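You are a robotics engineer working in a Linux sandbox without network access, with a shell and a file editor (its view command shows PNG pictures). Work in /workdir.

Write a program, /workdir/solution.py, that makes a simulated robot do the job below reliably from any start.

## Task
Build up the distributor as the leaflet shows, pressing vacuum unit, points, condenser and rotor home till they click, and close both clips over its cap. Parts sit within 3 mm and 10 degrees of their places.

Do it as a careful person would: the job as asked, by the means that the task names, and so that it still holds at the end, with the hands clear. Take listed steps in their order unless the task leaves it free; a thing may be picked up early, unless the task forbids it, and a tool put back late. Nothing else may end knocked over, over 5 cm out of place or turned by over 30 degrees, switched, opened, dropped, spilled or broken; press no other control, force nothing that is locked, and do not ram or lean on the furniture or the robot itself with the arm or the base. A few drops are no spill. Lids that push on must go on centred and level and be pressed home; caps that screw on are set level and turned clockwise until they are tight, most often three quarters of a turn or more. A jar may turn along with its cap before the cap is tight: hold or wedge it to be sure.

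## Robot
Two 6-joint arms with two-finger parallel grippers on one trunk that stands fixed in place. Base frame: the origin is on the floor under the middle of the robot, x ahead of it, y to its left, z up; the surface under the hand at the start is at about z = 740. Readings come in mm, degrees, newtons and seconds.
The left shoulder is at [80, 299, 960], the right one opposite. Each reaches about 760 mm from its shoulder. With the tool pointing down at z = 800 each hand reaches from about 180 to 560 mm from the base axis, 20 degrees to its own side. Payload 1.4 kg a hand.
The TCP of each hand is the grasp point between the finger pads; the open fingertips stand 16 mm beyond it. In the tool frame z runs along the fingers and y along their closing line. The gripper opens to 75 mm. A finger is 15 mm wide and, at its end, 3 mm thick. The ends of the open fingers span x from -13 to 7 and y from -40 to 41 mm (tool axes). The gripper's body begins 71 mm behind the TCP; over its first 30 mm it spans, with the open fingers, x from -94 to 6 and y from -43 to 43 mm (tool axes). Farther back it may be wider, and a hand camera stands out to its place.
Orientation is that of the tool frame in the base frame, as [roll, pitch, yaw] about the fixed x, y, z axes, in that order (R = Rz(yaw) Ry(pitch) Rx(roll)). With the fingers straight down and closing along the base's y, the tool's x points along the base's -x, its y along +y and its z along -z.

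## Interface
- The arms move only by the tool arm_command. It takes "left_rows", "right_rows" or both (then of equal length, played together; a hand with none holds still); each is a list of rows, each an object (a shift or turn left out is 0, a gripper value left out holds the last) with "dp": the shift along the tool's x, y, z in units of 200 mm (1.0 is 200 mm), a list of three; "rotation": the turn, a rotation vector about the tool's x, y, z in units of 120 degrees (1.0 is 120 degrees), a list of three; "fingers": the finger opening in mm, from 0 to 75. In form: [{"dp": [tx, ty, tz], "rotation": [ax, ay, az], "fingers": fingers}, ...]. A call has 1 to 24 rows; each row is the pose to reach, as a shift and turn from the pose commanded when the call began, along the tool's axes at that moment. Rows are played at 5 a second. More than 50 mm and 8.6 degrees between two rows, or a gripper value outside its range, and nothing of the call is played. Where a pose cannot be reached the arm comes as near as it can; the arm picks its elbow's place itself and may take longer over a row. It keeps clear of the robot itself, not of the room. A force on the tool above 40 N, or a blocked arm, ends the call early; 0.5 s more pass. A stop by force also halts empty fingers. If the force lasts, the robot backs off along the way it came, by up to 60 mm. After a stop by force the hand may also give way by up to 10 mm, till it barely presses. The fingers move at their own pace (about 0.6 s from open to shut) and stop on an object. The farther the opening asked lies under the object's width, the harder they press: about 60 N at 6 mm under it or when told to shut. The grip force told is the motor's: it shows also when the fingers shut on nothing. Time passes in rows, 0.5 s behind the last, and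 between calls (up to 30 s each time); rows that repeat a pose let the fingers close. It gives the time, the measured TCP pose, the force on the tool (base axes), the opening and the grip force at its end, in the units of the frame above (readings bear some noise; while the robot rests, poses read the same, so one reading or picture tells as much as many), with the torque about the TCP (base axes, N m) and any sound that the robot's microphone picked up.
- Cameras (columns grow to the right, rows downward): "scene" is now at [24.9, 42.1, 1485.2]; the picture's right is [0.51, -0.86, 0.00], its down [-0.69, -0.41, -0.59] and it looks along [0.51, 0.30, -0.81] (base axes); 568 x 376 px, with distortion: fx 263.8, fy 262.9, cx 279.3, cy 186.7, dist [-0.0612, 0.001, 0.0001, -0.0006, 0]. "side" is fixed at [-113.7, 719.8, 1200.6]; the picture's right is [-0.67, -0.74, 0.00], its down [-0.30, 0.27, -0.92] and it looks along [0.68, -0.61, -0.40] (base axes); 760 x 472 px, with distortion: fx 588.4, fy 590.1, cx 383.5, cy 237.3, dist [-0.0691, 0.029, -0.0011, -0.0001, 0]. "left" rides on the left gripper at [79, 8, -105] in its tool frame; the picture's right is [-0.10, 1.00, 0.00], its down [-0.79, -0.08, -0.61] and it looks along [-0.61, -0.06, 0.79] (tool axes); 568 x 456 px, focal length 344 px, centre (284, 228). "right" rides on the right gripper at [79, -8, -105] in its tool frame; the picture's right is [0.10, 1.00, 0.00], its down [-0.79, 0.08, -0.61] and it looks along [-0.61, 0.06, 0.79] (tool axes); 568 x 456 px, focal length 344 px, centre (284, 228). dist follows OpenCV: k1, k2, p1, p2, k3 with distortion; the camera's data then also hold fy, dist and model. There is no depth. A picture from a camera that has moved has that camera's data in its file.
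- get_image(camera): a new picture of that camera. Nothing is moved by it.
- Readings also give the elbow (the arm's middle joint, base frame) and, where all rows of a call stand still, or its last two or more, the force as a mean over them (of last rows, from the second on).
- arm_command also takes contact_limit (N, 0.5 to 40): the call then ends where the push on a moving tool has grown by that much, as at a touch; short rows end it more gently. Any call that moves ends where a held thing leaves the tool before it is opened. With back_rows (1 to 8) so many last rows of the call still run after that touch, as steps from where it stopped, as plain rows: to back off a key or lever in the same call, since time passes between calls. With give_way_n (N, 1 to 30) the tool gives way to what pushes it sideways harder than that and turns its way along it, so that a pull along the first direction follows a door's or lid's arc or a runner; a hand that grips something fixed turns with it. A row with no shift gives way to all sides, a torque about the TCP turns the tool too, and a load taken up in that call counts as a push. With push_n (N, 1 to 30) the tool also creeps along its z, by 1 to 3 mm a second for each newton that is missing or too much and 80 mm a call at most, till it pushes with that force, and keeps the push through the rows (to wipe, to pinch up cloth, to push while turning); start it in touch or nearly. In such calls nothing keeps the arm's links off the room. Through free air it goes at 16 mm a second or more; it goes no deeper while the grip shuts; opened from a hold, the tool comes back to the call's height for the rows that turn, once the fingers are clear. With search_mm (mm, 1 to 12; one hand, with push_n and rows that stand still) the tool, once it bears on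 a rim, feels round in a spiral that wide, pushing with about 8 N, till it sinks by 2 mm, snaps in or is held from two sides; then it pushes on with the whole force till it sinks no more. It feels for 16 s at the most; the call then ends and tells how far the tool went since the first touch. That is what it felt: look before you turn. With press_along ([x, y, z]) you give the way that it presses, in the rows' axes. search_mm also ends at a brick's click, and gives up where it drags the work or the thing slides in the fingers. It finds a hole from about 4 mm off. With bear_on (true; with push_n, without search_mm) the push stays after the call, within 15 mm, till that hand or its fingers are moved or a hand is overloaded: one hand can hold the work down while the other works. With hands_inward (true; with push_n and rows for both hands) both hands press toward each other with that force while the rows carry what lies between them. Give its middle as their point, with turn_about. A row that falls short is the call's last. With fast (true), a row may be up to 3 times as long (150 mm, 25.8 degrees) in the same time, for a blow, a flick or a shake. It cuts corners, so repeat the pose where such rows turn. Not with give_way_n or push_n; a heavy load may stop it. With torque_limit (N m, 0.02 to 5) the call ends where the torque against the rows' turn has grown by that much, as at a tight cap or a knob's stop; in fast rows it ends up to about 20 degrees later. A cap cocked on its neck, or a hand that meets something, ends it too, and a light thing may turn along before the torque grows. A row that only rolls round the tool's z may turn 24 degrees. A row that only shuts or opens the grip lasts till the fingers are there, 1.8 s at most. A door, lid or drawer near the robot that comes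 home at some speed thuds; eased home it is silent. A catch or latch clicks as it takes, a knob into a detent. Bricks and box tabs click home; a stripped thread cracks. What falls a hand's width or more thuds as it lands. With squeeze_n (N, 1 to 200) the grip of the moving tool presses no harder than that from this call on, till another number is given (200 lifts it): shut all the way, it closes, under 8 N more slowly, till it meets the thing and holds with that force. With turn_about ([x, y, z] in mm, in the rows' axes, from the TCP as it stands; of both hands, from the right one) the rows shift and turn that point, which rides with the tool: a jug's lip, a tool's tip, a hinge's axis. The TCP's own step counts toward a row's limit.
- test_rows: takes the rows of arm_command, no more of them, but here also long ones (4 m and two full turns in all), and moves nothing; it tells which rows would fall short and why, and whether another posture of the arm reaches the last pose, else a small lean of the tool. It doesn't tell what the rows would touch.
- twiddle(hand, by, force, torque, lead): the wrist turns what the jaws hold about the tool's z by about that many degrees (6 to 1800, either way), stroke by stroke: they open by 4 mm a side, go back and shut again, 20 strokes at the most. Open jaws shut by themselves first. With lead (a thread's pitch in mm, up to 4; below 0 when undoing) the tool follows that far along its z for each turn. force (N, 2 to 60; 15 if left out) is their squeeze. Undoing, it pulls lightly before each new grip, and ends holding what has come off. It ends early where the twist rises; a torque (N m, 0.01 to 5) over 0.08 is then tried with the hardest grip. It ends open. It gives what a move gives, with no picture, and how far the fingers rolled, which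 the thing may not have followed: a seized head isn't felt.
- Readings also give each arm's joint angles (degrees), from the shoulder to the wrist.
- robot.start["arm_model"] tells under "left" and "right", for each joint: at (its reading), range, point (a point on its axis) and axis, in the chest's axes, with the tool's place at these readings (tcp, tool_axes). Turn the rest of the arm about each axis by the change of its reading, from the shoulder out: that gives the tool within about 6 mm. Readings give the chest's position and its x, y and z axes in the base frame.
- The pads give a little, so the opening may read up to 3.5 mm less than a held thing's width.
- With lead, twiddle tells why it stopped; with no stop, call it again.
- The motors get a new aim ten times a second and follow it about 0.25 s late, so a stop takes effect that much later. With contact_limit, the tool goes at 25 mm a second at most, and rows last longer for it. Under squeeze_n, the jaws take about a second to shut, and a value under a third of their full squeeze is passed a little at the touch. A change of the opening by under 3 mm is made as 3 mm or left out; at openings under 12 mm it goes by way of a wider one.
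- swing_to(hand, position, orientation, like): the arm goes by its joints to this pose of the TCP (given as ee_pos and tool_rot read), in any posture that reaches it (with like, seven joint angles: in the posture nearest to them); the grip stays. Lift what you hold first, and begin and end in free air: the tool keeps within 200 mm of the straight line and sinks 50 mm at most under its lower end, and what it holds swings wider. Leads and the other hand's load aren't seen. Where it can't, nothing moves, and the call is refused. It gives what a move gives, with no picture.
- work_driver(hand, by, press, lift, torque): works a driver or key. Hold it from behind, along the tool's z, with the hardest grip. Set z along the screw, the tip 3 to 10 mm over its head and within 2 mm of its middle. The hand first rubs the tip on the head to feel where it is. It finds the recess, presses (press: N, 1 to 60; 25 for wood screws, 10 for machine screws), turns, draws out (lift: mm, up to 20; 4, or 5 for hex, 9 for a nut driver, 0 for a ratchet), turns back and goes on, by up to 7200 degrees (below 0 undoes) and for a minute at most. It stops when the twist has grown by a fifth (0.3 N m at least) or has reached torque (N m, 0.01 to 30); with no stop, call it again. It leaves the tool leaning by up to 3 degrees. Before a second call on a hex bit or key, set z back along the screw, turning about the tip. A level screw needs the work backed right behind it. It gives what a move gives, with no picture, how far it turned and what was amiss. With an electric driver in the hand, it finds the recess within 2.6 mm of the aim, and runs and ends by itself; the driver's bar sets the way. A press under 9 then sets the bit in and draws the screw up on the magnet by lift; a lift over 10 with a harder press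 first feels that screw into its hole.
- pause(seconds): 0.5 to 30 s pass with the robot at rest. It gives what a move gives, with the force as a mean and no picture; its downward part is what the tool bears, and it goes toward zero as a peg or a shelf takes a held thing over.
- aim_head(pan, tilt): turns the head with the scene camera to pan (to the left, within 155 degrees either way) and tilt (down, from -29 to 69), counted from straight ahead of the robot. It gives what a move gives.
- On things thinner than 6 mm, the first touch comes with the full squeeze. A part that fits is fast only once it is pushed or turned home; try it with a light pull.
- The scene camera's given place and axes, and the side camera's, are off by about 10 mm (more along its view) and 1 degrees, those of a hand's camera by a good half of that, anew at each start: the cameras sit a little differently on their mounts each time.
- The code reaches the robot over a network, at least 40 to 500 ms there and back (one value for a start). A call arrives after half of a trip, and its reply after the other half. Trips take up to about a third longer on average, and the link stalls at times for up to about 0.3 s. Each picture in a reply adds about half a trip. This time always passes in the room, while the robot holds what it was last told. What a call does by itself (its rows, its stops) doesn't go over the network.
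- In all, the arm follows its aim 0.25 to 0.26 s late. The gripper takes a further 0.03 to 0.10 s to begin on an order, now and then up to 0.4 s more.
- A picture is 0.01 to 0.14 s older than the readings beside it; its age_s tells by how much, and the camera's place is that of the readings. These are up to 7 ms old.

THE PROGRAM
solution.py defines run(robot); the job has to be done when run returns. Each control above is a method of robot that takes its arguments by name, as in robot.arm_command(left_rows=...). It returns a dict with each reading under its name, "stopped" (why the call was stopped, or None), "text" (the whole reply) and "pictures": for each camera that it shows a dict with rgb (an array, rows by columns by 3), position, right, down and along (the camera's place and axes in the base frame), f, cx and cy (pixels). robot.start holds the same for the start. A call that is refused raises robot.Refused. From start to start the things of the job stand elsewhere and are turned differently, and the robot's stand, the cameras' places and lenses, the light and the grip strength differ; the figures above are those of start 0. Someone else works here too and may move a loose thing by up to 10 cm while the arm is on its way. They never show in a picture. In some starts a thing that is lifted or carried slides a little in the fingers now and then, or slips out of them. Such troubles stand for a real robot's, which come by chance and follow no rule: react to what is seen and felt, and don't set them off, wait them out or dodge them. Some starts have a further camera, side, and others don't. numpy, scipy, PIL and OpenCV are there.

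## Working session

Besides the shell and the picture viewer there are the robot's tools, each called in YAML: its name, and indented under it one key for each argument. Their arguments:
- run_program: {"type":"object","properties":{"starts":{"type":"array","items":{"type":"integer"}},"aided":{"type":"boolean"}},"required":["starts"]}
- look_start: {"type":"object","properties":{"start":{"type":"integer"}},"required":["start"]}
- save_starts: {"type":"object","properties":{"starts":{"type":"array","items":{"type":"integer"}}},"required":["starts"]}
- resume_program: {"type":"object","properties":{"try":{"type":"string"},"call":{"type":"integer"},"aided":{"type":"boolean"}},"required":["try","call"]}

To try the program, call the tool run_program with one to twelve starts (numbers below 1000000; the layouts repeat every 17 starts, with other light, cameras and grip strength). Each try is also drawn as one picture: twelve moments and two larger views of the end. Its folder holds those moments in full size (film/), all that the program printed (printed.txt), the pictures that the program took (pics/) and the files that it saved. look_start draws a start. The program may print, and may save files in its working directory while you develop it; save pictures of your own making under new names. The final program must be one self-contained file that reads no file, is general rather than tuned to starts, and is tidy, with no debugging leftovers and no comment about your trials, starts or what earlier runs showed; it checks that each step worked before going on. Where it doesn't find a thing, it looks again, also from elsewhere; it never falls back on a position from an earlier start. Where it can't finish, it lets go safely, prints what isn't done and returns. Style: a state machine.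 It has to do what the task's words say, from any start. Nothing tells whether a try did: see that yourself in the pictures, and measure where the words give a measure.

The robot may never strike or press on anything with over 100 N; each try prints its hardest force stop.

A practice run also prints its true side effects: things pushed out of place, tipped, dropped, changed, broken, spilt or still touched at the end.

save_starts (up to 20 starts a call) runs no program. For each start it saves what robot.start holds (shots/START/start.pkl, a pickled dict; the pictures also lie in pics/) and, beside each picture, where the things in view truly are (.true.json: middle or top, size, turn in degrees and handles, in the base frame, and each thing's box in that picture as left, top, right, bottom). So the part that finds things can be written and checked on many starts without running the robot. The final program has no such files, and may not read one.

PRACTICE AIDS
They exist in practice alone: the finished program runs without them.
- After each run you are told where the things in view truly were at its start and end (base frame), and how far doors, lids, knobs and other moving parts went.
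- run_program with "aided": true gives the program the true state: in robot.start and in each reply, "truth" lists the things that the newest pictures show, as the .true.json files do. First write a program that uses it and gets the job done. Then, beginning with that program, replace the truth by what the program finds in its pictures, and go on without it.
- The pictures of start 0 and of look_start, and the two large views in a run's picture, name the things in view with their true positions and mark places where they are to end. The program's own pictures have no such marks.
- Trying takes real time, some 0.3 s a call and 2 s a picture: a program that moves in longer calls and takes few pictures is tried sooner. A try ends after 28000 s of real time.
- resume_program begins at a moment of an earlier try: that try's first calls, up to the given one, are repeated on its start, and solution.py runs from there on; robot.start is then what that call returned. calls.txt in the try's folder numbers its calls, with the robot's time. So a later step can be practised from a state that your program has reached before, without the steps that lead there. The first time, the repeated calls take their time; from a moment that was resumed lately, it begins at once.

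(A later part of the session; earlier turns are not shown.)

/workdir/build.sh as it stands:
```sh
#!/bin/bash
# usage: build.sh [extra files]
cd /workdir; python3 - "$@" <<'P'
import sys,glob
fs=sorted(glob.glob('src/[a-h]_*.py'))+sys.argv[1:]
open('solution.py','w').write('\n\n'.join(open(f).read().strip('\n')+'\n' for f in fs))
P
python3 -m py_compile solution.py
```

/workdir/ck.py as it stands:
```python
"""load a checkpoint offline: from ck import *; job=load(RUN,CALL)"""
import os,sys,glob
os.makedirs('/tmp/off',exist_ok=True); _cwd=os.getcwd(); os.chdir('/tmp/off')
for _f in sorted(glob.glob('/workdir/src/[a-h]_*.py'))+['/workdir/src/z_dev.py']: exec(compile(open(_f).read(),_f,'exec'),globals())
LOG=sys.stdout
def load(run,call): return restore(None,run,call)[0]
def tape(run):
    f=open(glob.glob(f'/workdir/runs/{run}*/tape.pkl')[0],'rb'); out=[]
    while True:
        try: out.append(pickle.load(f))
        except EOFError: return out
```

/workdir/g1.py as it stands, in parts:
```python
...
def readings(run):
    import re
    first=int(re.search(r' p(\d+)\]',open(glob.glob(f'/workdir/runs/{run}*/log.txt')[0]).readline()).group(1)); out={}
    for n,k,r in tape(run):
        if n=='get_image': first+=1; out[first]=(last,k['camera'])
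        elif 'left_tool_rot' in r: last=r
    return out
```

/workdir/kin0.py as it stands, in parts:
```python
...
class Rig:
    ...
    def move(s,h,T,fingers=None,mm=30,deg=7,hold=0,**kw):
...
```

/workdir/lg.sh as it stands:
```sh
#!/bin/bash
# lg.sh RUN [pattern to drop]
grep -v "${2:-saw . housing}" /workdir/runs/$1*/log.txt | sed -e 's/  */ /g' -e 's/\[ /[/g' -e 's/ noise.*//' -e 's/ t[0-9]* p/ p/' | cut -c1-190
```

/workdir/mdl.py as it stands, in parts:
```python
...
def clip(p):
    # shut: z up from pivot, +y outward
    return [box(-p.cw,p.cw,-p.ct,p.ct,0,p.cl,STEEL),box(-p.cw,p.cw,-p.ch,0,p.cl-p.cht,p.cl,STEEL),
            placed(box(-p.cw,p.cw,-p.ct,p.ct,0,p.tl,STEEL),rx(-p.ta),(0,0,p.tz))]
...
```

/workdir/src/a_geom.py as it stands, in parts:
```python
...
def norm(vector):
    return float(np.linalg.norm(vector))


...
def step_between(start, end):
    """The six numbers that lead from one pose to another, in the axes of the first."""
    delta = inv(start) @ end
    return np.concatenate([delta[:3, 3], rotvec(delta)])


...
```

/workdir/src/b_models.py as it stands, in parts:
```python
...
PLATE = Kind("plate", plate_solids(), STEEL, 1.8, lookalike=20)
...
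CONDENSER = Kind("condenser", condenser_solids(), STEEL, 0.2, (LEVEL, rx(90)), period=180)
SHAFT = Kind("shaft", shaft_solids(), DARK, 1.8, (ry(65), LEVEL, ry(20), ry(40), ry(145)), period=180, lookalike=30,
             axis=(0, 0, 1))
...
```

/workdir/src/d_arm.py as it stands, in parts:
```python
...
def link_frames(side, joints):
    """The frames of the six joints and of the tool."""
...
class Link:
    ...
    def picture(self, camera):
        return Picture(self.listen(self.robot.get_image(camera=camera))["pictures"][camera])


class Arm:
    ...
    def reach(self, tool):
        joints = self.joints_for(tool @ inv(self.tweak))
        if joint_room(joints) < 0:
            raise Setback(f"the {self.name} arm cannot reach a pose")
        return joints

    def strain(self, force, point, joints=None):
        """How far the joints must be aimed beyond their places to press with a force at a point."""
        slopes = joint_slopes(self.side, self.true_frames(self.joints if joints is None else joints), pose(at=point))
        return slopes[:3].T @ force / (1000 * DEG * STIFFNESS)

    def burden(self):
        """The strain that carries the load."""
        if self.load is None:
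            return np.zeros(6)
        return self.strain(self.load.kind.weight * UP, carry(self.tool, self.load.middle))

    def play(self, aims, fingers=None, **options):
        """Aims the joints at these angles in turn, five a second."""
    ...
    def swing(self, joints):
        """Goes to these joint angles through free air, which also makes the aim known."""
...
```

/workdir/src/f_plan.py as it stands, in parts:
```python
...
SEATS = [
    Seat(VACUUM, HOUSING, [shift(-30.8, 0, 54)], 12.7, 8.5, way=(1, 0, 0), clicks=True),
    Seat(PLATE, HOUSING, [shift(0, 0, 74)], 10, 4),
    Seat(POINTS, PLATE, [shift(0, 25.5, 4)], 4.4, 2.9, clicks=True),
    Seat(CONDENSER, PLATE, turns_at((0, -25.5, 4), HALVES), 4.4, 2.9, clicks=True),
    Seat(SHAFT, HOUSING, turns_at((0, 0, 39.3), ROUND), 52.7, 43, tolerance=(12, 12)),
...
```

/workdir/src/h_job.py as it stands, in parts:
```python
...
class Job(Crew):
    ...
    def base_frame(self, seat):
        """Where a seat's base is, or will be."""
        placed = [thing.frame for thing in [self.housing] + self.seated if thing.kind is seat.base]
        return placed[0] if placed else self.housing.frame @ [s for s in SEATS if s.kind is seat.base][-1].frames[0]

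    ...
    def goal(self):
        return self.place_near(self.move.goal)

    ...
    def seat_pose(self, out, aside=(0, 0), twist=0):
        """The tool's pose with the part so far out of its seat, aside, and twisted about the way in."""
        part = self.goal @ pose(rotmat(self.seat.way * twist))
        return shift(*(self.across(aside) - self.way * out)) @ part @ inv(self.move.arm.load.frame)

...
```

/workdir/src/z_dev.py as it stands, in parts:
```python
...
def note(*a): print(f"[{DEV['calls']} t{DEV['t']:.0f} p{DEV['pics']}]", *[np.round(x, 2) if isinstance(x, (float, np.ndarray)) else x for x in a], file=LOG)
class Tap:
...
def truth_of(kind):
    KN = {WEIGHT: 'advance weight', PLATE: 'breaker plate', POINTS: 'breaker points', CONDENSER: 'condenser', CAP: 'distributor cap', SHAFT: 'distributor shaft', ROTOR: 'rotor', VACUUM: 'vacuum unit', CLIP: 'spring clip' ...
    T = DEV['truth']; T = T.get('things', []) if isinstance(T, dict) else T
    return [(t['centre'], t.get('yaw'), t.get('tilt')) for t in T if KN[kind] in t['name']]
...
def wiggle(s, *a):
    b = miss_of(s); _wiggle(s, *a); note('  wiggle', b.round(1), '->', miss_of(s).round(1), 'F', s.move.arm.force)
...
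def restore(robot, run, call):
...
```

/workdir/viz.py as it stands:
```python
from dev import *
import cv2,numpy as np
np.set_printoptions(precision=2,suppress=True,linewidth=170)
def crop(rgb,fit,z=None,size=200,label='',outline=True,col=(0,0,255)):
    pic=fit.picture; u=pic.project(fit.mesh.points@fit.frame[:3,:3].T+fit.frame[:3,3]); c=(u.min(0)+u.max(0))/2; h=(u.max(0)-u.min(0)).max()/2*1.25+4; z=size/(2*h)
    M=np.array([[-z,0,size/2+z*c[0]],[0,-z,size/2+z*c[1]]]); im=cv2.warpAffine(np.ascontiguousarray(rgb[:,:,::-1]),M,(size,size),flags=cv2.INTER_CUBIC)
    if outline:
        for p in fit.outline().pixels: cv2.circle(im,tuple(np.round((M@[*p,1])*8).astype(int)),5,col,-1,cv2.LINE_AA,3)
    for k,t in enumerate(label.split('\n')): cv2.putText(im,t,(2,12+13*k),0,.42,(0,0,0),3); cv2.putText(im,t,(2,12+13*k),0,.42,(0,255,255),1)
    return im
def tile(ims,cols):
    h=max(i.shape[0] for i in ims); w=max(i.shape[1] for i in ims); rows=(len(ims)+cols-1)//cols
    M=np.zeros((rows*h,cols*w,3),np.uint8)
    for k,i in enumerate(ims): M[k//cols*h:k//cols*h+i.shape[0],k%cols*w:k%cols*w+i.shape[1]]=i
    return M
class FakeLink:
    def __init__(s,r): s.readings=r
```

```bash
cd /workdir; ./lg.sh 037_start0 'saw . \|held\|glide' | awk '/STATE approach plate/{f=1} f' | cut -c1-170 | head -75
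```

```text
[116 p33] STATE approach plate left tilt 0/0 w23.2 cost 0.0 final True firm True shoved False from [435.47 422.9 749.08] to [522.96 179.8 813.99]
[121 p34] STATE grip 
[132 p36] STATE convey 
[132 p36] STATE line_up plate left tilt 1/1 w23.2 cost 0.0 final True firm True shoved False from [435.01 424.05 749.14] to [522.96 179.8 813.99]
[134 p37] SIGHT miss [-2.86 -3.11 33.87] rot [-0.9 -0.8 0.4] F [0.4 0.2 -1.3] truth [([506.0, 172.0, 857.0], -90.0, 1)]
[136 p38] SIGHT miss [2.11 -0.6 18.44] rot [0.7 0. -0.9] F [-2.7 0.2 -2.3] truth [([511.0, 174.0, 842.0], -90.0, 0)]
[136 p38] STATE insert 
[142 p38] wiggle [-0.4 -0.1 6.6] -> [-0.8 -0.3 0.3] F [4.5 -0.8 0.7]
[143 p39] SIGHT miss [-1.06 0.27 -0.43] rot [-2.1 0.9 0. ] F [4.5 -0.8 0.7] truth [([508.0, 175.0, 823.0], -90.0, 0)]
[144 p39] STATE bed_in 
[145 p39] wiggle [-0.3 -0.1 0.4] -> [-1.1 -0.5 -1.2] F [-4.3 1.2 -0.7]
[146 p40] SIGHT miss [-0.75 -0.5 -0.74] rot [-1.5 1.5 -0.7] F [-4.3 1.2 -0.7] truth [([509.0, 175.0, 823.0], -90.0, 0)]
[146 p40] STATE release 
[147 p40] push 0 miss [-0.3 0.5 0.9] F [-2.8 0.3 -0.1] clicks 1
[150 p40] STATE check 
[151 p41] STATE choose 
[151 p41] STATE approach points left tilt 27/-39 w28 cost 2.1 final False firm True shoved False from [525.14 468.16 747. ] to [353.16 151.44 743.15]
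[155 p42] STATE grip 
[166 p44] STATE convey 
[166 p44] STATE set_down points left tilt 29/-37 w28 cost 1.4 final False firm True shoved False from [523.24 470.73 746.92] to [353.16 151.44 743.15]
[173 p45] STATE choose 
[173 p45] STATE approach points left tilt 0/-4 w28 cost 0.0 final True firm True shoved False from [353.16 147.98 748.5 ] to [521.26 205.44 819.11]
[176 p46] STATE grip 
[187 p48] STATE convey 
[187 p48] STATE line_up points left tilt -3/-6 w28 cost 0.9 final True firm True shoved False from [353.02 150.42 748.57] to [521.26 205.44 819.11]
[190 p49] SIGHT miss [0.48 1.61 28.84] rot [-2.9 -0.2 -1. ] F [1. 0.4 0.1] truth [([514.0, 202.0, 858.0], -87.0, 5)]
[192 p50] SIGHT miss [0.25 1.82 12.73] rot [1.2 -0.1 1.1] F [-3.2 0.4 -0.9] truth [([513.0, 201.0, 842.0], -86.0, 3)]
[192 p50] STATE insert 
[196 p50] wiggle [0.5 1.4 2.8] -> [-1.6 1.5 -1.7] F [-2.5 0.6 -0.2]
[197 p51] SIGHT miss [-0.7 0.71 -1.85] rot [-4. 0.1 -1.1] F [-2.5 0.6 -0.2] truth [([511.0, 201.0, 828.0], -87.0, 4)]
[198 p51] STATE press 
[199 p51] wiggle [-0.2 1. -0.6] -> [-0.8 1.5 -2.2] F [-2.6 0.9 2.4]
[200 p51] push 8 miss [-0.2 2. -2.2] F [-0.1 -0.2 4.7] clicks 1
[201 p51] push 14 miss [-0.5 1.9 -2.4] F [-2.1 0.1 4.9] clicks 1
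[202 p51] push 19 miss [-1. 2.5 -2.2] F [-4.2 0.9 1.4] clicks 1
[203 p51] push 24 miss [-0.8 2.2 -2.2] F [-2. 0.5 2.2] clicks 1
[204 p51] push 29 miss [-0.5 1.7 -2.2] F [1.2 -0.7 3.4] clicks 1
[205 p51] TEXT stopped in row 10 (left hand): the arm was blocked (hand on something outside); the commanded pose is now the measured one None [] []
[205 p51] push 34 miss [-1.1 1.9 -2.3] F [0.7 0.3 0.5] clicks 1
[205 p51] STATE shift_grip 
[206 p51] push 0 miss [-0.2 2.2 -0.1] F [-0.3 0.7 2.8] clicks 1
[210 p52] SIGHT miss [-0.75 -1.52 2.9 ] rot [-3.6 -0. 0. ] F [0.89 -0.12 0.11] truth [([511.0, 201.0, 830.0], -88.0, 4)]
[210 p52] STATE press 
[211 p52] wiggle [-0.8 -1.5 2.9] -> [-0.5 0.3 0.7] F [-0.6 0.4 6.9]
[212 p52] push 8 miss [-0.3 -0.3 0.9] F [0.4 0.1 7.7] clicks 1
[213 p52] push 14 miss [0. -0.5 1.1] F [0.2 -0.3 8.6] clicks 1
[214 p52] push 19 miss [-0.5 -0.4 1. ] F [-1.8 0.7 7.3] clicks 1
[215 p52] push 24 miss [0.3 -0.6 1.1] F [2.4 0.9 9.5] clicks 1
[216 p52] push 29 miss [-0.3 -0.4 1.1] F [0.1 -0.2 7.6] clicks 1
[217 p52] TEXT stopped in row 9 (left hand): the arm was blocked (hand on something outside); the commanded pose is now the measured one None [] []
[217 p52] push 34 miss [-0.9 -2.2 1.4] F [0.3 -1.1 2.5] clicks 1
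[217 p52] STATE shift_grip 
[217 p52] SETBACK shift_grip the points does not click
[217 p52] STATE recover 
[219 p52] STATE convey 
[219 p52] STATE set_down points left tilt 6/6 w28 cost 0.3 final False firm True shoved False from [353.09 150.4 748.57] to [353.16 147.98 740.31]
[228 p53] STATE choose 
[228 p53] STATE approach points left tilt 0/4 w28 cost 2.0 final True firm True shoved False from [353.16 147.98 748.5 ] to [521.05 205.34 820.54]
[230 p54] STATE grip 
[241 p56] STATE convey 
[241 p56] STATE line_up points left tilt -4/-5 w28 cost 0.5 final True firm True shoved False from [353.94 147.71 748.59] to [521.04 205.35 820.54]
[244 p57] SIGHT miss [0.17 0.17 29.67] rot [-3.2 -0.2 -2.2] F [0.3 -0.4 0.7] truth [([513.0, 200.0, 859.0], -88.0, 4)]
[246 p58] SIGHT miss [0.43 0.45 14.12] rot [3. 0.4 0.7] F [0.6 0.1 0.5] truth [([513.0, 199.0, 844.0], -86.0, 3)]
[246 p58] STATE insert 
[251 p58] wiggle [0. -0.3 1.7] -> [-1.6 0.8 -1.7] F [-2.3 0.7 0.9]
[252 p59] SIGHT miss [-0.74 0.42 -1.57] rot [-4.1 -0.3 -0.7] F [-2.3 0.7 0.9] truth [([511.0, 201.0, 828.0], -86.0, 3)]
[253 p59] STATE press 
[254 p59] wiggle [-0.9 0.7 -0.7] -> [-0.5 0.7 -1.6] F [1.1 1. 2.5]
[255 p59] push 8 miss [-0.6 0.8 -1.7] F [2.7 0.4 5. ] clicks 1
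[256 p59] push 14 miss [-0.8 0.7 -2. ] F [0.2 0.3 5.1] clicks 1
[257 p59] push 19 miss [-1. 0.8 -1.8] F [-1.8 0.4 2.5] clicks 1
[258 p59] push 24 miss [-1. 0.6 -2.1] F [1.5 -1.5 5.1] clicks 1
[259 p59] TEXT None snap [] []
[259 p59] push 29 miss [-1. 0.5 -2.4] F [-3.2 0. 3.4] clicks 2
[259 p59] STATE release 
```

```bash
cd /workdir && ./lg.sh 037_start0 'saw . \|held\|glide\|push [0-9]* miss.*clicks' | awk '/^\[259/{f=1} f' | cut -c1-170 | head -64; grep "saw . plate" runs/037_start0/log.txt | sed -e 's/  */ /g' | cut -c1-130 | sed -n 5,24p; cat g1.py
```

```text
[259 p59] TEXT None snap [] []
[259 p59] STATE release 
[263 p59] STATE check 
[264 p60] STATE choose 
[264 p60] STATE approach condenser left tilt -9/-8 w24 cost 0.5 final True firm True shoved False from [313.13 324.77 748.45] to [523.55 154.41 819.11]
[267 p61] STATE grip 
[275 p63] STATE convey 
[275 p63] STATE line_up condenser left tilt -9/-8 w24 cost 0.4 final True firm True shoved False from [313.51 324.08 748.47] to [523.54 154.41 819.11]
[277 p64] SIGHT miss [-1.49 -0.41 30.23] rot [2.4 0.4 0.2] F [0.2 -0.2 0.7] truth [([514.0, 148.0, 858.0], 93.0, 3)]
[279 p65] SIGHT miss [1.12 -0.35 13.36] rot [-0.6 -0.1 -0.1] F [-1.5 0.9 0.2] truth [([516.0, 148.0, 842.0], 92.0, 5)]
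[279 p65] STATE insert 
[286 p65] wiggle [-0.3 -0.2 -0.2] -> [-0.7 0.6 -0.5] F [-4. -0.2 1.1]
[287 p66] SIGHT miss [-0.3 -0.39 -0.2 ] rot [2.4 0.3 0.1] F [-4. -0.2 1.1] truth [([514.0, 149.0, 828.0], 93.0, 4)]
[288 p66] STATE press 
[289 p66] wiggle [0.1 -0.5 0.3] -> [-0.5 -0.2 -0.9] F [-3.6 0.1 3.3]
[295 p66] TEXT stopped in row 10 (left hand): the arm was blocked (hand on something outside); the commanded pose is now the measured one None [] []
[295 p66] STATE shift_grip 
[300 p67] NOT SEEN plate 0.42 0.03 0.47
[300 p67] SIGHT miss [-1.03 -0.7 1.09] rot [1.2 1.3 1. ] F [-1.28 0.33 0.24] truth [([513.0, 149.0, 828.0], 93.0, 0)]
[300 p67] STATE press 
[301 p67] wiggle [-1. -0.7 1.1] -> [-0.3 1. 0.3] F [0.2 -0.7 5. ]
[307 p67] TEXT stopped in row 9 (left hand): the arm was blocked; the commanded pose is now the measured one None [] []
[307 p67] STATE shift_grip 
[307 p67] SETBACK shift_grip the condenser does not click
[307 p67] STATE recover 
[309 p67] STATE convey 
[309 p67] STATE set_down condenser left tilt -2/-2 w24 cost 0.7 final False firm True shoved False from [313.52 323.98 748.47] to [351.25 322.97 740.34]
[317 p68] STATE choose 
[317 p68] STATE approach condenser left tilt -9/-8 w24 cost 0.5 final True firm True shoved False from [351.25 322.97 748.45] to [523.53 154.28 819.03]
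[320 p69] STATE grip 
[328 p71] STATE convey 
[328 p71] STATE line_up condenser left tilt -4/-4 w24 cost 0.8 final True firm True shoved False from [349.74 318.97 748.51] to [523.53 154.28 819.03]
[331 p72] NOT SEEN housing 0.20 -0.26 0.48
[331 p72] NOT SEEN plate 0.12 -0.13 0.55
[331 p72] SIGHT miss [-1.06 2.53 29.2 ] rot [1.2 -0.2 -0.7] F [-0.5 0.1 -1.9] truth [([514.0, 149.0, 860.0], -89.0, 8)]
[333 p73] NOT SEEN housing 0.24 -0.28 0.46
[333 p73] NOT SEEN plate 0.14 -0.22 0.49
[333 p73] SIGHT miss [-1.71 0.21 14.84] rot [0.5 0.7 -0.2] F [0.9 -0.1 1.3] truth [([513.0, 151.0, 842.0], -88.0, 6)]
[333 p73] STATE insert 
[340 p73] wiggle [-0.6 -0.5 11. ] -> [0.9 0.2 10.2] F [-4.3 1. 4.1]
[341 p74] NOT SEEN housing 0.24 -0.22 0.45
[341 p74] NOT SEEN plate 0.18 -0.00 0.48
[341 p74] SIGHT miss [0.94 -0.28 11.47] rot [-3.7 -0.9 -0.1] F [-4.3 1. 4.1] truth [([515.0, 149.0, 839.0], -87.0, 3)]
[350 p74] wiggle [1.2 -1. 11.4] -> [1.8 -1.7 11.1] F [-2.7 0.3 3.2]
[351 p75] NOT SEEN housing 0.24 -0.20 0.48
[351 p75] NOT SEEN plate 0.13 0.18 0.46
[351 p75] SIGHT miss [1.76 -2.89 11.99] rot [-6.3 -0.4 -0.2] F [-2.7 0.3 3.2] truth [([517.0, 148.0, 839.0], -87.0, 3)]
[360 p75] wiggle [2.4 -2.3 11.5] -> [2.5 -3.1 11.1] F [-1.9 0.7 4.5]
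[361 p76] NOT SEEN housing 0.24 -0.26 0.52
[361 p76] NOT SEEN plate 0.13 0.00 0.46
[361 p76] SIGHT miss [2.7 -0.64 11.39] rot [10.9 -1.9 0.9] F [-1.9 0.7 4.5] truth [([518.0, 148.0, 838.0], -87.0, 2)]
[370 p76] wiggle [2.1 -0.6 11.3] -> [2.6 0.6 11. ] F [-4.2 1.1 4.4]
[371 p77] NOT SEEN housing 0.24 -0.28 0.43
[371 p77] NOT SEEN plate 0.15 -0.00 0.46
[371 p77] SIGHT miss [2.64 0.72 11.5 ] rot [-1.4 -0.9 -0.9] F [-4.2 1.1 4.4] truth [([517.0, 150.0, 839.0], -87.0, 9)]
[380 p77] wiggle [1.1 0.5 11.1] -> [0.4 -0.7 10.9] F [-3.8 0.5 4.4]
[381 p78] NOT SEEN housing 0.23 -0.25 0.44
[381 p78] NOT SEEN plate 0.12 -0.30 0.43
[381 p78] SIGHT miss [0.26 -1.61 11.54] rot [-5.2 -1. 1.6] F [-3.8 0.5 4.4] truth [([516.0, 150.0, 838.0], -86.0, 8)]
[387 p78] wiggle [1.2 0.4 12.4] -> [1.8 -0.3 11.9] F [-4.2 0.8 5.9]
[388 p79] NOT SEEN housing 0.24 -0.28 0.47
[388 p79] NOT SEEN plate 0.17 0.07 0.47
[388 p79] SIGHT miss [1.95 0.94 10.49] rot [2. -1.3 -0.1] F [-4.2 0.8 5.9] truth [([517.0, 151.0, 838.0], -87.0, 3)]
[397 p79] wiggle [1.6 0.4 10.6] -> [2.8 0.4 11. ] F [0.8 1.3 5.8]
[52 t156 p21] saw l plate 0.53 0.77 0.73 at [435.66 422.87 749.08] miss [-0.6 -1.26 0.01 -0.04 0. 0.16] noise [ 0.15 0.12 -0.4 -0.
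[55 t166 p22] saw r plate 0.62 0.75 1.00 at [435.51 422.86 749.09] miss [ 0.07 0.69 -0.22 0.05 0.03 0. ] noise [-0.04 -0.25 -0.17 
[121 t326 p34] saw l plate 0.54 0.71 1.00 at [435.28 423.74 749.06] miss [-0.01 0.01 0.4 0.07 0.06 -0. ] noise [ 0. -0.11 0.14 0.0
[123 t330 p35] saw l plate 0.53 0.72 0.93 at [435.01 424.05 749.14] miss [0.41 0.5 0.59 0.09 0.05 0.01] noise [-0.06 -0.06 0.38 -0
[151 t382 p41] saw l plate 0.50 0.61 0.97 at [518.48 179.92 824.77] miss [-1.06 0.09 1.56 -1.06 3.49 1.36] noise [ 0.01 -0.09 0.1 
[190 t472 p49] saw l plate 0.54 0.39 0.97 at [518.63 179.82 825.04] miss [ 0.22 -0.06 0.29 1.48 -0.02 0.76] noise [ 0.04 0.2 -0.27
[192 t475 p50] saw l plate 0.56 0.42 0.93 at [518.64 179.71 825.01] miss [ 0.01 -0.12 -0.1 1.28 0.02 0.27] noise [-0.1 0.45 -0.04 
[197 t485 p51] saw l plate 0.54 0.43 0.91 at [518.62 179.55 825.11] miss [-0.1 -0.39 0.26 0.9 -0.38 0.45] noise [-0.47 0.42 0.09 -
[210 t520 p52] saw l plate 0.50 0.44 0.91 at [518.53 179.58 825.12] miss [-0.51 0.08 0.09 0.08 -0.05 -0.18] noise [-0.69 -0.02 -0.
[244 t607 p57] saw l plate 0.56 0.43 0.96 at [518.51 179.58 825.11] miss [ 0.04 0.16 -0.02 0.02 -0.24 0.48] noise [ 0.14 -0.1 -0.3
[246 t610 p58] saw l plate 0.54 0.46 0.93 at [518.49 179.58 825.06] miss [ 0. 0.12 -0.23 0.17 -0.18 0.4 ] noise [ 0.05 0.22 -0.3 -
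[252 t624 p59] saw l plate 0.54 0.46 0.91 at [518.5 179.52 825.07] miss [-0.01 -0.3 0.04 0.31 -0.16 0.33] noise [-0.31 0.47 0.05 -
[277 t693 p64] saw l plate 0.46 0.37 0.49 at [518.49 179.48 825.05] miss [-0.05 -0.41 -0.09 -0.02 -0. -0.04] noise [ 0.04 0.45 -0.
[279 t697 p65] saw l plate 0.45 0.20 0.45 at [518.47 179.42 825. ] miss [-0.2 -0.58 -0.37 -0.2 0.01 0.07] noise [-0.07 0.49 -0.22 
[287 t715 p66] saw l plate 0.42 0.11 0.42 at [518.47 179.38 824.97] miss [-0.01 -0.29 -0.52 -0.12 0.05 0.05] noise [-0.19 0.17 -0.
# g1.py RUN kind [from to] [size] [outline]: large crops of the recorded fits
import sys,pickle,glob
from ck import *
os.chdir('/workdir')
from viz import tile
def fits(run):
    f=open(glob.glob(f'/workdir/runs/{run}*/fits.pkl')[0],'rb'); out=[]
    while True:
        try: out.append(pickle.load(f))
        except EOFError: return out
def pics(run):
    T=tape(run); ims=[r['pictures'][k['camera']] for n,k,r in T if n=='get_image']
    F=fits(run); first=None
    import re
    L=open(glob.glob(f'/workdir/runs/{run}*/log.txt')[0]).readline(); first=int(re.search(r' p(\d+)\]',L).group(1))
    return {first+1+i:p for i,p in enumerate(ims)}
def mesh_of(n): return KINDS[n].mesh if isinstance(n,str) else hand_mesh(n)
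def big(d,P,size=400,margin=1.5,outline=True):
    pic=Picture(P[d['pic']]); m=mesh_of(d['kind']); u=pic.project(carry(d['frame'],m.points)); c=(u.min(0)+u.max(0))/2; h=(u.max(0)-u.min(0)).max()/2*margin+4; z=size/(2*h)
    M=np.array([[-z,0,size/2+z*c[0]],[0,-z,size/2+z*c[1]]]); im=cv2.warpAffine(np.ascontiguousarray(pic.raw[:,:,::-1]),M,(size,size),flags=cv2.INTER_CUBIC)
    if outline:
        for p in Outline(pic,m,d['frame'],[(mesh_of(n),f) for n,f in d['others']],2).pixels: cv2.circle(im,tuple(np.round((M@[*p,1])*8).astype(int)),6,(0,255,0),-1,cv2.LINE_AA,3)
    cv2.putText(im,f"p{d['pic']}",(2,14),0,.5,(0,0,0),3); cv2.putText(im,f"p{d['pic']}",(2,14),0,.5,(0,255,255),1)
    return im
if __name__=='__main__':
    run,kind=sys.argv[1:3]; nos=eval(sys.argv[3]); size=int(sys.argv[4]); ol=int(sys.argv[5]); P=pics(run)
    ds={d['pic']:d for d in fits(run) if d['kind']==kind and d['pic'] in nos}
    cv2.imwrite('v/a.png',tile([big(d,P,size,float(sys.argv[6]) if len(sys.argv)>6 else 1.5,ol) for d in ds.values()],max(1,1500//size)))
def readings(run):
    import re
    first=int(re.search(r' p(\d+)\]',open(glob.glob(f'/workdir/runs/{run}*/log.txt')[0]).readline()).group(1)); out={}
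    for n,k,r in tape(run):
        if n=='get_image': first+=1; out[first]=(last,k['camera'])
        elif 'left_tool_rot' in r: last=r
    return out
```

```bash
cd /workdir && python3 g1.py 037_start0 plate "[41,49,51,58,64,66]" 500 1 1.25
```

```text
(no output)
```

View /workdir/v/a.png

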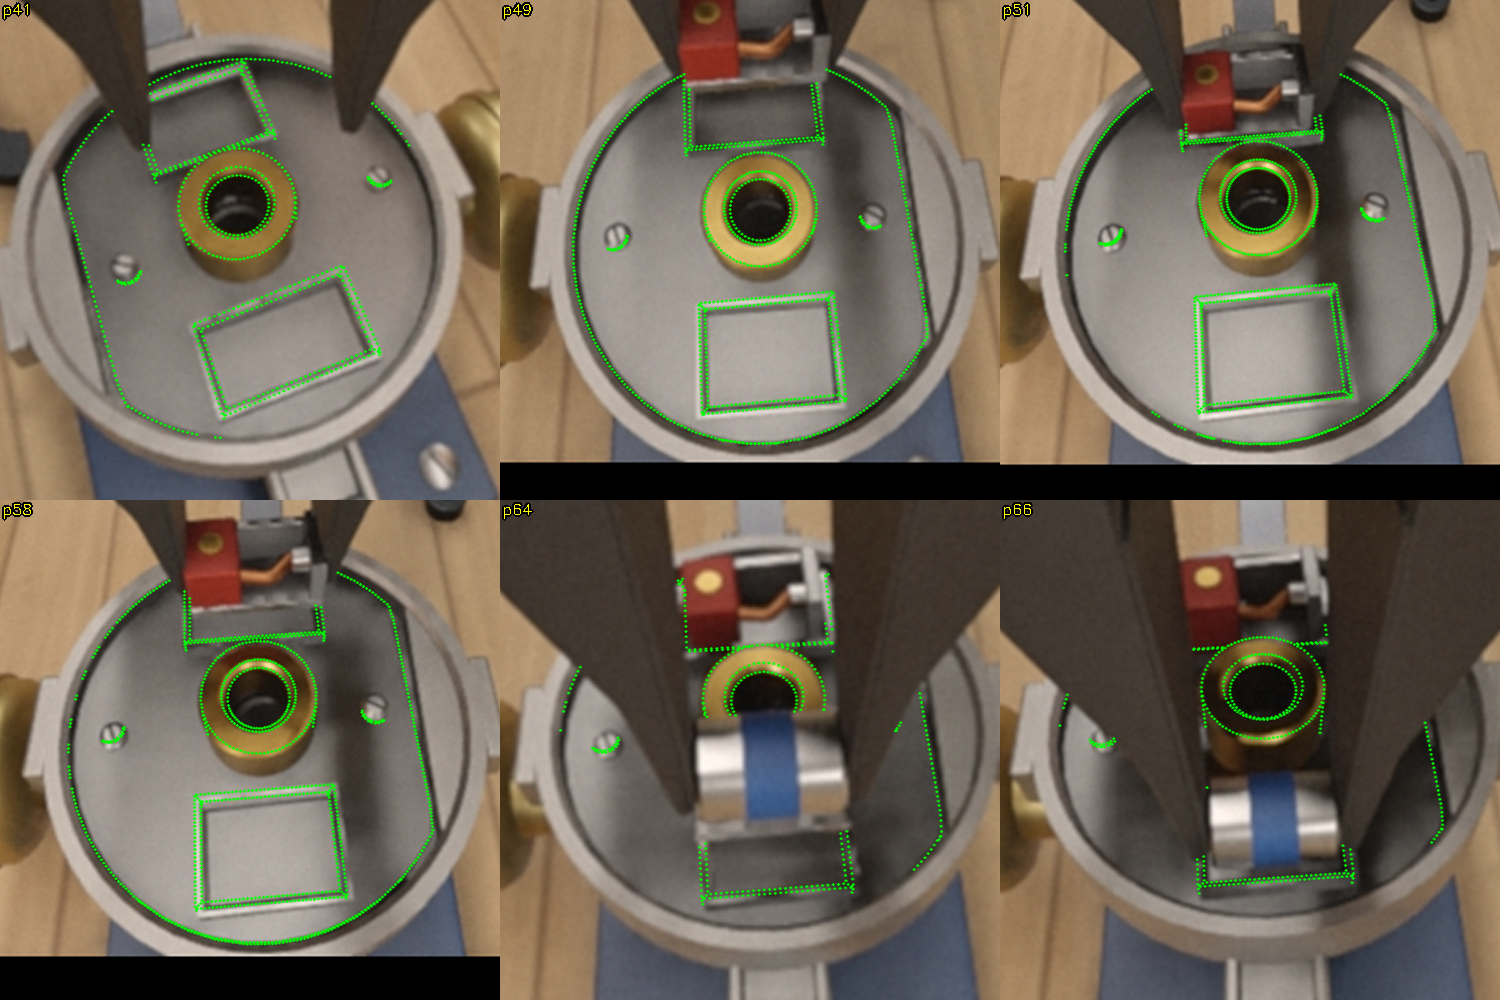

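```bash
cd /workdir && for s in 0 1 2 6 10; do echo "== $s"; grep "STATE line_up\|STATE close_clip\|push [1-9]\|TEXT" runs/037_start$s/log.txt | sed -e 's/  */ /g' | awk '/STATE line_up/{printf "\n%s:",$6} /STATE close_clip/{printf "\nclip:"} /push/{printf " %s",$5} /snap|click /{printf " SNAP"} /blocked/{printf " BLK"}' | grep ": " | tr '\n' ';'; echo; done;  ./lg.sh 037_start0 'saw . \|held\|glide' | awk '/^\[288/{f=1} f' | head -22 | grep push
```

```text
== 0
vacuum: 8 14 19 BLK 24 SNAP BLK 29;points: 8 14 19 24 29 BLK 34 8 14 19 24 29 BLK 34;points: 8 14 19 24 SNAP 29;condenser: 8 14 19 24 29 BLK 34 8 14 19 24 29 BLK 34;
== 1
vacuum: 8 14 19 SNAP BLK 24;
== 2
vacuum: 8 14 19 SNAP 24;points: 8 14 19 SNAP 24;condenser: 8 SNAP 14;rotor: 8 14 19 SNAP 24;clip: 8 14 SNAP 19;clip: 8 14 19 SNAP 24;
== 6
vacuum: 8 14 SNAP 19;points: 8 14 19 24 29 34 8 14 19 24 29 SNAP 34;condenser: 8 14 SNAP 19;
== 10
vacuum: 8 14 19 24 BLK 29 BLK 34 SNAP SNAP;points: 8 14 SNAP 19;condenser: 8 SNAP 14;rotor: 8 14 SNAP 19;clip: 8 14 SNAP 19;clip: 8 14 19 24 29 34;clip: 8 14 19 24 29 34;clip: 8 14 19 24 SNAP 29;
[290 p66] push 8 miss [-0.4 -1.3 -0.6] F [1.9 0.3 5.7] clicks 2
[291 p66] push 14 miss [-0.9 -1.5 -0.9] F [-1.4 0.1 4.9] clicks 2
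[292 p66] push 19 miss [-0.8 -1.2 -0.6] F [-0.8 1. 4.6] clicks 2
[293 p66] push 24 miss [-0.8 -0.7 -1.1] F [-0.5 -0.1 5.4] clicks 2
[294 p66] push 29 miss [-0.9 -1. -1. ] F [-3. 0.6 2.5] clicks 2
[295 p66] push 34 miss [-0.4 -0.9 -1.1] F [0.8 0.1 3.3] clicks 2
[296 p66] push 0 miss [0.3 0.3 -0.6] F [0.3 -0.7 4.9] clicks 2
[302 p67] push 8 miss [-0.8 0.3 0.1] F [-2. -0.1 5.2] clicks 2
[303 p67] push 14 miss [-1. 0.6 -0.1] F [-1.6 -0.2 5.1] clicks 2
[304 p67] push 19 miss [-0.9 0.6 -0.3] F [-3.3 0.3 5.8] clicks 2
[305 p67] push 24 miss [-0.3 0.8 0.1] F [1. -0.3 5.8] clicks 2
[306 p67] push 29 miss [-0.8 0.9 -0.1] F [-1.4 -0.3 6.5] clicks 2
[307 p67] push 34 miss [-0.6 -1.2 0.3] F [0.9 -1.4 2.4] clicks 2
```

```bash
cd /workdir && cat > exp/e11.py <<'E'
def run(robot):
    tap=Tap(robot); job,state=restore(tap,'037_start0',288); arm=job.move.arm; L=job.link
    job.wiggle(0,4,3); J=arm.reach(job.seat_pose(0)); pt=job.goal[:3,3]; way=job.way
    def aim(f):
        s=arm.strain(f*way,pt); return J+s+np.clip(2*s,arm.lead[1],arm.lead[0])+arm.burden()
    def show(tag):
        r=L.readings; cmd=link_frames(arm.side,arm.aim)[6]; me=link_frames(arm.side,arm.joints)[6]
        note(tag,'F',arm.force,'err',(cmd-me)[:3,3].round(),round(norm(step_between(me,cmd)[3:])),'miss',(arm.tool-job.seat_pose(0))[:3,3].round(1),'clicks',L.clicks,truth_of(CONDENSER))
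    def go(tag,aims,**k):
        try: arm.play(aims,**k)
        except Setback as e: note('   stop',str(e)[24:110])
        show(tag)
    def ramp(f,n): return list(np.linspace(arm.aim,aim(f),n+1)[1:])
    for f in (14,24,29):
        go(f'top {f}',ramp(f,6)); go(' down',ramp(3,4))
    L.picture(arm.name); show('pic')
    go('pre 20',ramp(20,6)); go('push_n',[arm.aim]*12,push_n=30); note(L.readings['text'][-400:]); 
    arm.swing(J) if 0 else None
    go('push_n',[arm.aim]*12,push_n=30); note(L.readings['text'][-400:]); L.picture(arm.name); show('pic')
E
./build.sh src/z_dev.py exp/e11.py
```

```text
(no output)
```

resume_program:
  try: "037_start0"
  call: 288
  aided: true

```text
start 0: the program ran to its end; ended at 742 s after 12 calls; force stops 0; side effects: distributor plate is still touched; distributor condenser is still touched; picture: runs/038_start0/film.png
truly, at the start (base frame, mm): breaker plate middle [429.0, 418.0, 749.0], turned 0.0 degrees; distributor shaft middle [379.0, 137.0, 762.0], turned 63.0 degrees; advance weight middle [577.0, 300.0, 744.0], turned -10.0 degrees; advance weight middle [571.0, 90.0, 744.0], turned -10.0 degrees; distributor cap middle [418.0, -71.0, 790.0], turned -145.0 degrees; vacuum unit middle [373.0, 313.0, 763.0], turned -110.0 degrees; breaker points middle [519.0, 464.0, 747.0], turned 4.0 degrees; condenser middle [306.0, 320.0, 748.0], turned 35.0 degrees; rotor middle [441.0, 41.0, 749.0], turned 94.0 degrees; left spring clip middle [513.0, 256.0, 812.0], turned to 75.0 degrees (shut 0.0, open 75.0); right spring clip middle [513.0, 94.0, 812.0], turned to 75.0 degrees (shut 0.0, open 75.0)
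truly, at the end (base frame, mm): breaker plate middle [508.0, 175.0, 823.0], turned -87.0 degrees; distributor shaft middle [342.0, 46.0, 762.0], turned 150.0 degrees; advance weight middle [577.0, 300.0, 744.0], turned -10.0 degrees; advance weight middle [571.0, 90.0, 744.0], turned -10.0 degrees; distributor cap middle [418.0, -71.0, 790.0], turned -145.0 degrees; vacuum unit middle [451.0, 175.0, 794.0], turned -90.0 degrees; breaker points middle [511.0, 201.0, 826.0], turned -86.0 degrees; condenser middle [514.0, 149.0, 827.0], turned 93.0 degrees; rotor middle [441.0, 41.0, 749.0], turned 94.0 degrees; right spring clip middle [513.0, 94.0, 812.0], turned to 75.0 degrees (shut 0.0, open 75.0); left spring clip middle [513.0, 256.0, 812.0], turned to 75.0 degrees (shut 0.0, open 75.0); distributor leaflet middle [763.0, 123.0, 873.0], turned -90.0 degrees; brass thrust washer middle [398.0, -435.0, 744.0], turned -90.0 degrees; zinc anode middle [398.0, -510.0, 747.0], turned -90.0 degrees; new propeller middle [523.0, -500.0, 757.0], turned -90.0 degrees
truly, parts that move: left spring clip turns from 0 (shut) to 75 (open) degrees: 75 at the start, 75 to 75 on the way, 75 at the end; right spring clip turns from 0 (shut) to 75 (open) degrees: 75 at the start, 75 to 75 on the way, 75 at the end
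```

```bash
cd /workdir && cat runs/038*/log.txt | sed -e 's/  */ /g' | cut -c1-260
```

```text
[289 t723 p66] wiggle [ 0.1 -0.5 0.3] -> [-0.2 0.7 -0.5] F [-2. 0.8 3. ]
[290 t724 p66] top 14 F [ 2. 0.1 14.8] err [-32. 20. -52.] 10 miss [-1.2 1.1 -2.4] clicks 2 [([514.0, 149.0, 828.0], 93.0, 7)]
[291 t726 p66] down F [-1.5 -0.1 4.1] err [ -8. 6. -16.] 3 miss [-0.9 -0.8 -0.6] clicks 2 [([514.0, 149.0, 828.0], 93.0, 7)]
[292 t728 p66] top 24 F [-0.2 1.3 22.9] err [-52. 34. -79.] 17 miss [-4. 2.1 -5.9] clicks 2 [([514.0, 149.0, 827.0], 93.0, 4)]
[293 t729 p66] down F [0.6 1. 3.5] err [ -9. 6. -15.] 3 miss [-0.5 -0.7 -1.1] clicks 2 [([514.0, 149.0, 828.0], 93.0, 4)]
[294 t731 p66] top 29 F [ 2.1 0.3 27.4] err [-64. 40. -89.] 19 miss [ -5.3 3.4 -10.8] clicks 2 [([514.0, 149.0, 827.0], 93.0, 4)]
[295 t733 p66] down F [ 0.1 -0.1 2.9] err [ -8. 6. -15.] 3 miss [-0.6 -0.5 -0.9] clicks 2 [([514.0, 149.0, 828.0], 93.0, 4)]
[296 t733 p67] pic F [ 0.1 -0.1 2.9] err [ -8. 6. -15.] 3 miss [-0.6 -0.5 -0.9] clicks 2 [([514.0, 149.0, 828.0], 93.0, 4)]
[297 t735 p67] pre 20 F [ 2.6 -0.6 20. ] err [-44. 28. -69.] 14 miss [-2. 2.6 -4.2] clicks 2 [([514.0, 149.0, 827.0], 93.0, 4)]
[298 t738 p67] TEXT None snap [] []
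[298 t738 p67] push_n F [-0.95 0.58 25.78] err [-42. 28. -61.] 15 miss [ -4.5 2.3 -11.8] clicks 3 [([514.0, 149.0, 827.0], 93.0, 1)]
[298 t738 p67] [-0.03, 0.0, -0.02]
right_opening: 75.2
right_finger_force: 0.0
right_joint angles: [-33.5, -12.0, 0.0, 114.9, 76.8, 90.3, -33.5]
right_elbow: [31.0, -281.2, 1217.8]
left joints allow a turn about the tool's z of: [230.0, -10.0]
chest position: [-0.6, -0.2, 960.0]
chest axes: [[1.0, 0.0, 0.0006], [0.0, 1.0, 0.0001], [-0.0006, -0.0001, 1.0]]
head pan, tilt: [30.7, 53.6]
heard: snap
stops so far: 4
[299 t741 p67] TEXT None pop [] []
[299 t741 p67] push_n F [-1.55 0.85 30.12] err [-42. 28. -61.] 15 miss [ -4.6 2.6 -12.2] clicks 3 [([514.0, 149.0, 827.0], 93.0, 1)]
[299 t741 p67] e: [-0.02, 0.0, 0.02]
right_opening: 75.2
right_finger_force: 0.0
right_joint angles: [-33.5, -12.0, 0.0, 114.9, 76.8, 90.3, -33.5]
right_elbow: [31.0, -281.2, 1217.8]
left joints allow a turn about the tool's z of: [230.0, -10.0]
chest position: [-0.6, -0.2, 960.0]
chest axes: [[1.0, 0.0, 0.0006], [0.0, 1.0, 0.0001], [-0.0006, -0.0001, 1.0]]
head pan, tilt: [30.7, 53.6]
heard: pop
stops so far: 4
[300 t741 p68] pic F [-1.55 0.85 30.12] err [-42. 28. -61.] 15 miss [ -4.6 2.6 -12.2] clicks 3 [([514.0, 149.0, 827.0], 93.0, 1)]
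```

```bash
cd /workdir && cat > t25.py <<'E'
from ck import *
os.chdir('/workdir')
for run in sys.argv[1:]:
    calls=sorted(int(c[:-4]) for c in os.listdir(f'runs/{run}/ck')); last=None
    for c in calls:
        job,st=restore(None,run,c)
        if job.step!=last and job.seated and st.__name__=='choose':
            last=job.step
            print(run,c,job.step,[(t.kind.name[:4],step_between(min((job.base_frame(s)@f for s in SEATS if s.kind is t.kind for f in s.frames if s.mouth<50),key=lambda F:norm(step_between(F,t.frame))),t.frame).round(1).tolist()) for t in job.seated if t is job.seated[-1] or t.kind in(PLATE,SHAFT)])
E
python3 t25.py 037_start2 037_start10 037_start6 037_start0 037_start1 | sed -e 's/, / /g' -e "s/'//g" | grep -v " 1 \[(vacu"
```

```text
037_start2 143 2 [(plat [0.4 -1.1 0.5 0.5 -0.1 1.1])]
037_start2 200 3 [(plat [0.2 -1.0 0.2 0.6 -0.3 1.2]) (poin [0.0 0.0 0.0 0.0 0.0 0.0])]
037_start2 237 4 [(plat [-0.0 -0.6 -0.0 0.5 0.0 1.5]) (cond [0.0 0.0 0.0 0.0 0.0 0.0])]
037_start2 270 5 [(plat [-0.0 -0.6 -0.1 0.4 0.1 1.5]) (cond [-0.0 0.0 -0.0 -0.0 0.1 -0.0])]
037_start2 300 6 [(plat [-0.1 -0.3 -0.2 0.4 0.1 1.5]) (shaf [-0.4 0.0 0.1 0.6 0.2 0.1])]
037_start2 333 7 [(plat [-0.1 -0.1 -0.2 0.4 0.1 1.5]) (shaf [-0.5 -0.2 0.2 -0.0 0.4 0.5]) (weig [-0.3 0.3 1.4 0.1 -0.5 0.7])]
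037_start2 416 8 [(plat [-0.1 -0.0 -0.2 0.4 0.1 1.5]) (shaf [-0.4 -0.2 0.3 -0.0 0.3 0.7]) (weig [0.3 1.9 0.5 0.6 -0.3 -5.1])]
037_start2 450 9 [(plat [-0.1 0.0 -0.3 0.3 0.1 1.5]) (shaf [-0.5 -0.1 0.4 0.1 0.4 0.8]) (roto [0.0 0.0 0.0 0.0 0.0 0.0])]
037_start10 106 2 [(plat [-0.8 0.1 -0.9 -0.1 0.3 0.1])]
037_start10 162 3 [(plat [-0.4 0.1 0.0 -1.2 0.2 0.4]) (poin [0.0 0.0 0.0 0.0 0.0 0.0])]
037_start10 201 4 [(plat [-0.1 -0.2 -0.0 -0.8 0.0 0.6]) (cond [0.0 0.0 0.0 0.0 0.0 0.0])]
037_start10 262 5 [(plat [-0.1 -0.1 0.0 -0.8 0.0 0.6]) (cond [0.0 -0.1 -0.0 0.0 -0.0 -0.0])]
037_start10 293 6 [(plat [-0.1 0.1 0.2 -0.6 0.1 0.6]) (shaf [-0.6 0.2 0.6 0.1 0.8 0.5])]
037_start10 351 7 [(plat [-0.1 0.3 0.1 -0.7 0.1 0.6]) (shaf [-0.2 0.1 0.5 0.0 0.3 0.1]) (weig [1.0 0.6 0.8 0.2 0.1 -1.1])]
037_start10 430 8 [(plat [-0.1 0.2 -0.0 -0.7 0.2 0.6]) (shaf [-0.3 0.2 0.8 -0.2 0.3 0.2]) (weig [0.6 0.4 0.1 0.5 0.0 -0.3])]
037_start10 463 9 [(plat [-0.1 0.2 -0.0 -0.7 0.2 0.6]) (shaf [-0.3 -0.0 0.6 -0.2 0.4 0.2]) (roto [0.0 0.0 0.0 0.0 0.0 0.0])]
037_start6 165 2 [(plat [0.7 0.7 0.9 0.5 0.1 0.4])]
037_start6 235 3 [(plat [0.2 0.3 0.1 -0.3 -0.1 0.1]) (poin [0.0 0.0 0.0 0.0 0.0 0.0])]
037_start6 268 4 [(plat [0.0 0.1 0.1 -0.2 -0.1 0.3]) (cond [0.0 0.0 0.0 0.0 0.0 0.0])]
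037_start0 151 2 [(plat [-1.0 0.1 1.6 -1.0 3.4 1.4])]
037_start0 264 3 [(plat [-1.0 0.2 1.9 1.6 2.9 2.4]) (poin [0.0 0.0 0.0 0.0 0.0 0.0])]
037_start1 98 2 [(plat [-1.0 -0.2 1.5 -5.1 0.4 -2.8])]
```

```bash
cd /workdir && ./lg.sh 037_start2 'saw . \|glide' | awk '/^\[416/{f=1} f' | cut -c1-150 | head -44
```

```text
[416 p95] STATE choose 
[416 p95] STATE approach rotor right tilt 0/0 w24 cost 0.0 final True firm True shoved False from [314.19 -115.81 748.95] to [460.22 -71.57 858.18]
[419 p96] STATE grip 
[427 p98] held rotor 0.45 0.44 0.86 vs prior [0. -0. 0. 0. 0. 0.] open 23.2
[427 p98] STATE convey 
[427 p98] STATE line_up rotor right tilt 6/6 w24 cost 0.0 final True firm True shoved False from [314.23 -115.11 749.03] to [460.21 -71.56 858.16]
[429 p99] held rotor 0.42 0.51 0.87 vs prior [-0.54 0.03 0.14 -0.42 6.62 -1.01] open 23.2
[429 p99] SIGHT miss [-2.03 0.84 34.65] rot [-3.3 6. 0.9] F [-0.5 0. 0.2] truth [([465.0, -83.0, 901.0], -68.0, 0)]
[431 p100] held rotor 0.44 0.48 0.86 vs prior [0.11 -0.05 -0.11 0.12 0.15 1.32] open 23.0
[431 p100] SIGHT miss [1.48 -1.63 14.88] rot [3.1 -5.4 -2.2] F [0.2 -0.2 1.1] truth [([468.0, -84.0, 883.0], -68.0, 6)]
[431 p100] STATE insert 
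[438 p100] wiggle [0.1 -0.1 3.9] -> [0.3 -1.1 1.7] F [-0.3 0.2 0.2]
[439 p101] held rotor 0.44 0.48 0.86 vs prior [0.12 -0.1 -0.05 -0.15 0.26 1.39] open 23.0
[439 p101] SIGHT miss [0.18 -0.58 1.55] rot [0.1 0.2 -0. ] F [-0.3 0.2 0.2] truth [([467.0, -84.0, 868.0], -66.0, 0)]
[440 p101] STATE press 
[441 p101] wiggle [0.1 0.5 1.2] -> [-0.2 0.7 0.9] F [2.4 0.5 5.4]
[442 p101] push 8 miss [0.1 -0.8 0.4] F [-2.4 -0.5 2.7] clicks 3
[443 p101] push 14 miss [0.2 -0.1 0.5] F [-0.4 0. 6.4] clicks 3
[444 p101] push 19 miss [-0.1 0.4 0.4] F [0.2 -0.2 5.3] clicks 3
[445 p101] TEXT None snap [] []
[445 p101] push 24 miss [0.4 -0.5 -0.5] F [0.2 0.8 4.1] clicks 4
[445 p101] STATE release 
[446 p101] push 0 miss [0.4 -0.2 0.4] F [0. 0.4 -0.2] clicks 4
[449 p101] STATE check 
[450 p102] STATE choose 
[450 p102] STATE approach cap right tilt 0/0 w17.2 cost 0.3 final True firm True shoved False from [401.66 -397.07 789.67] to [460.14 -71.36 818. ]
[453 p103] STATE grip 
[463 p105] held cap 0.52 0.79 0.92 vs prior [-0.35 -0.12 -0.13 -0.01 -0.15 0. ] open 16.9
[463 p105] STATE convey 
[463 p105] STATE line_up cap right tilt 0/0 w17.2 cost 0.3 final True firm True shoved False from [401.8 -397.43 789.43] to [460.15 -71.36 818. ]
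[465 p106] held cap 0.53 0.81 0.92 vs prior [-0.25 -0.21 -0.12 -0.37 -1.25 -0.23] open 16.9
[465 p106] SIGHT miss [-4.33 -0.65 27.29] rot [-1.2 0.5 0.3] F [-1.5 -0.5 -0.9] truth [([459.0, -74.0, 895.0], -90.0, 2)]
[467 p107] held cap 0.52 0.80 0.92 vs prior [-0.26 -0.22 -0.1 -0.41 -1.33 -0.25] open 16.9
[467 p107] SIGHT miss [0.03 0.19 14.45] rot [-0. -0. 0.2] F [3.2 1.6 -1.2] truth [([463.0, -74.0, 882.0], -90.0, 0)]
[467 p107] STATE insert 
[474 p107] wiggle [0.8 -0.8 1.2] -> [-1. 0.4 -0.3] F [-1.9 -1.8 -0.4]
[475 p108] held cap 0.53 0.85 0.92 vs prior [-0.28 -0.21 -0.1 -0.4 -1.29 -0.29] open 16.9
[475 p108] SIGHT miss [-0.48 0.46 -0.22] rot [0.1 0. 0.4] F [-1.9 -1.8 -0.4] truth [([463.0, -74.0, 868.0], -90.0, 0)]
[476 p108] STATE bed_in 
[477 p108] wiggle [-0.1 -0.1 -0. ] -> [0.6 -0.4 -0.5] F [-2.6 0. 2. ]
[478 p109] held cap 0.53 0.85 0.92 vs prior [-0.25 -0.22 -0.13 -0.41 -1.25 -0.31] open 16.9
[478 p109] SIGHT miss [0.43 0.32 -0.54] rot [0.2 0. 0.5] F [-2.6 0. 2. ] truth [([463.0, -74.0, 868.0], -89.0, 0)]
[478 p109] STATE release 
[479 p109] push 0 miss [-0.2 1.8 0.3] F [2.2 1.3 0.2] clicks 4
```

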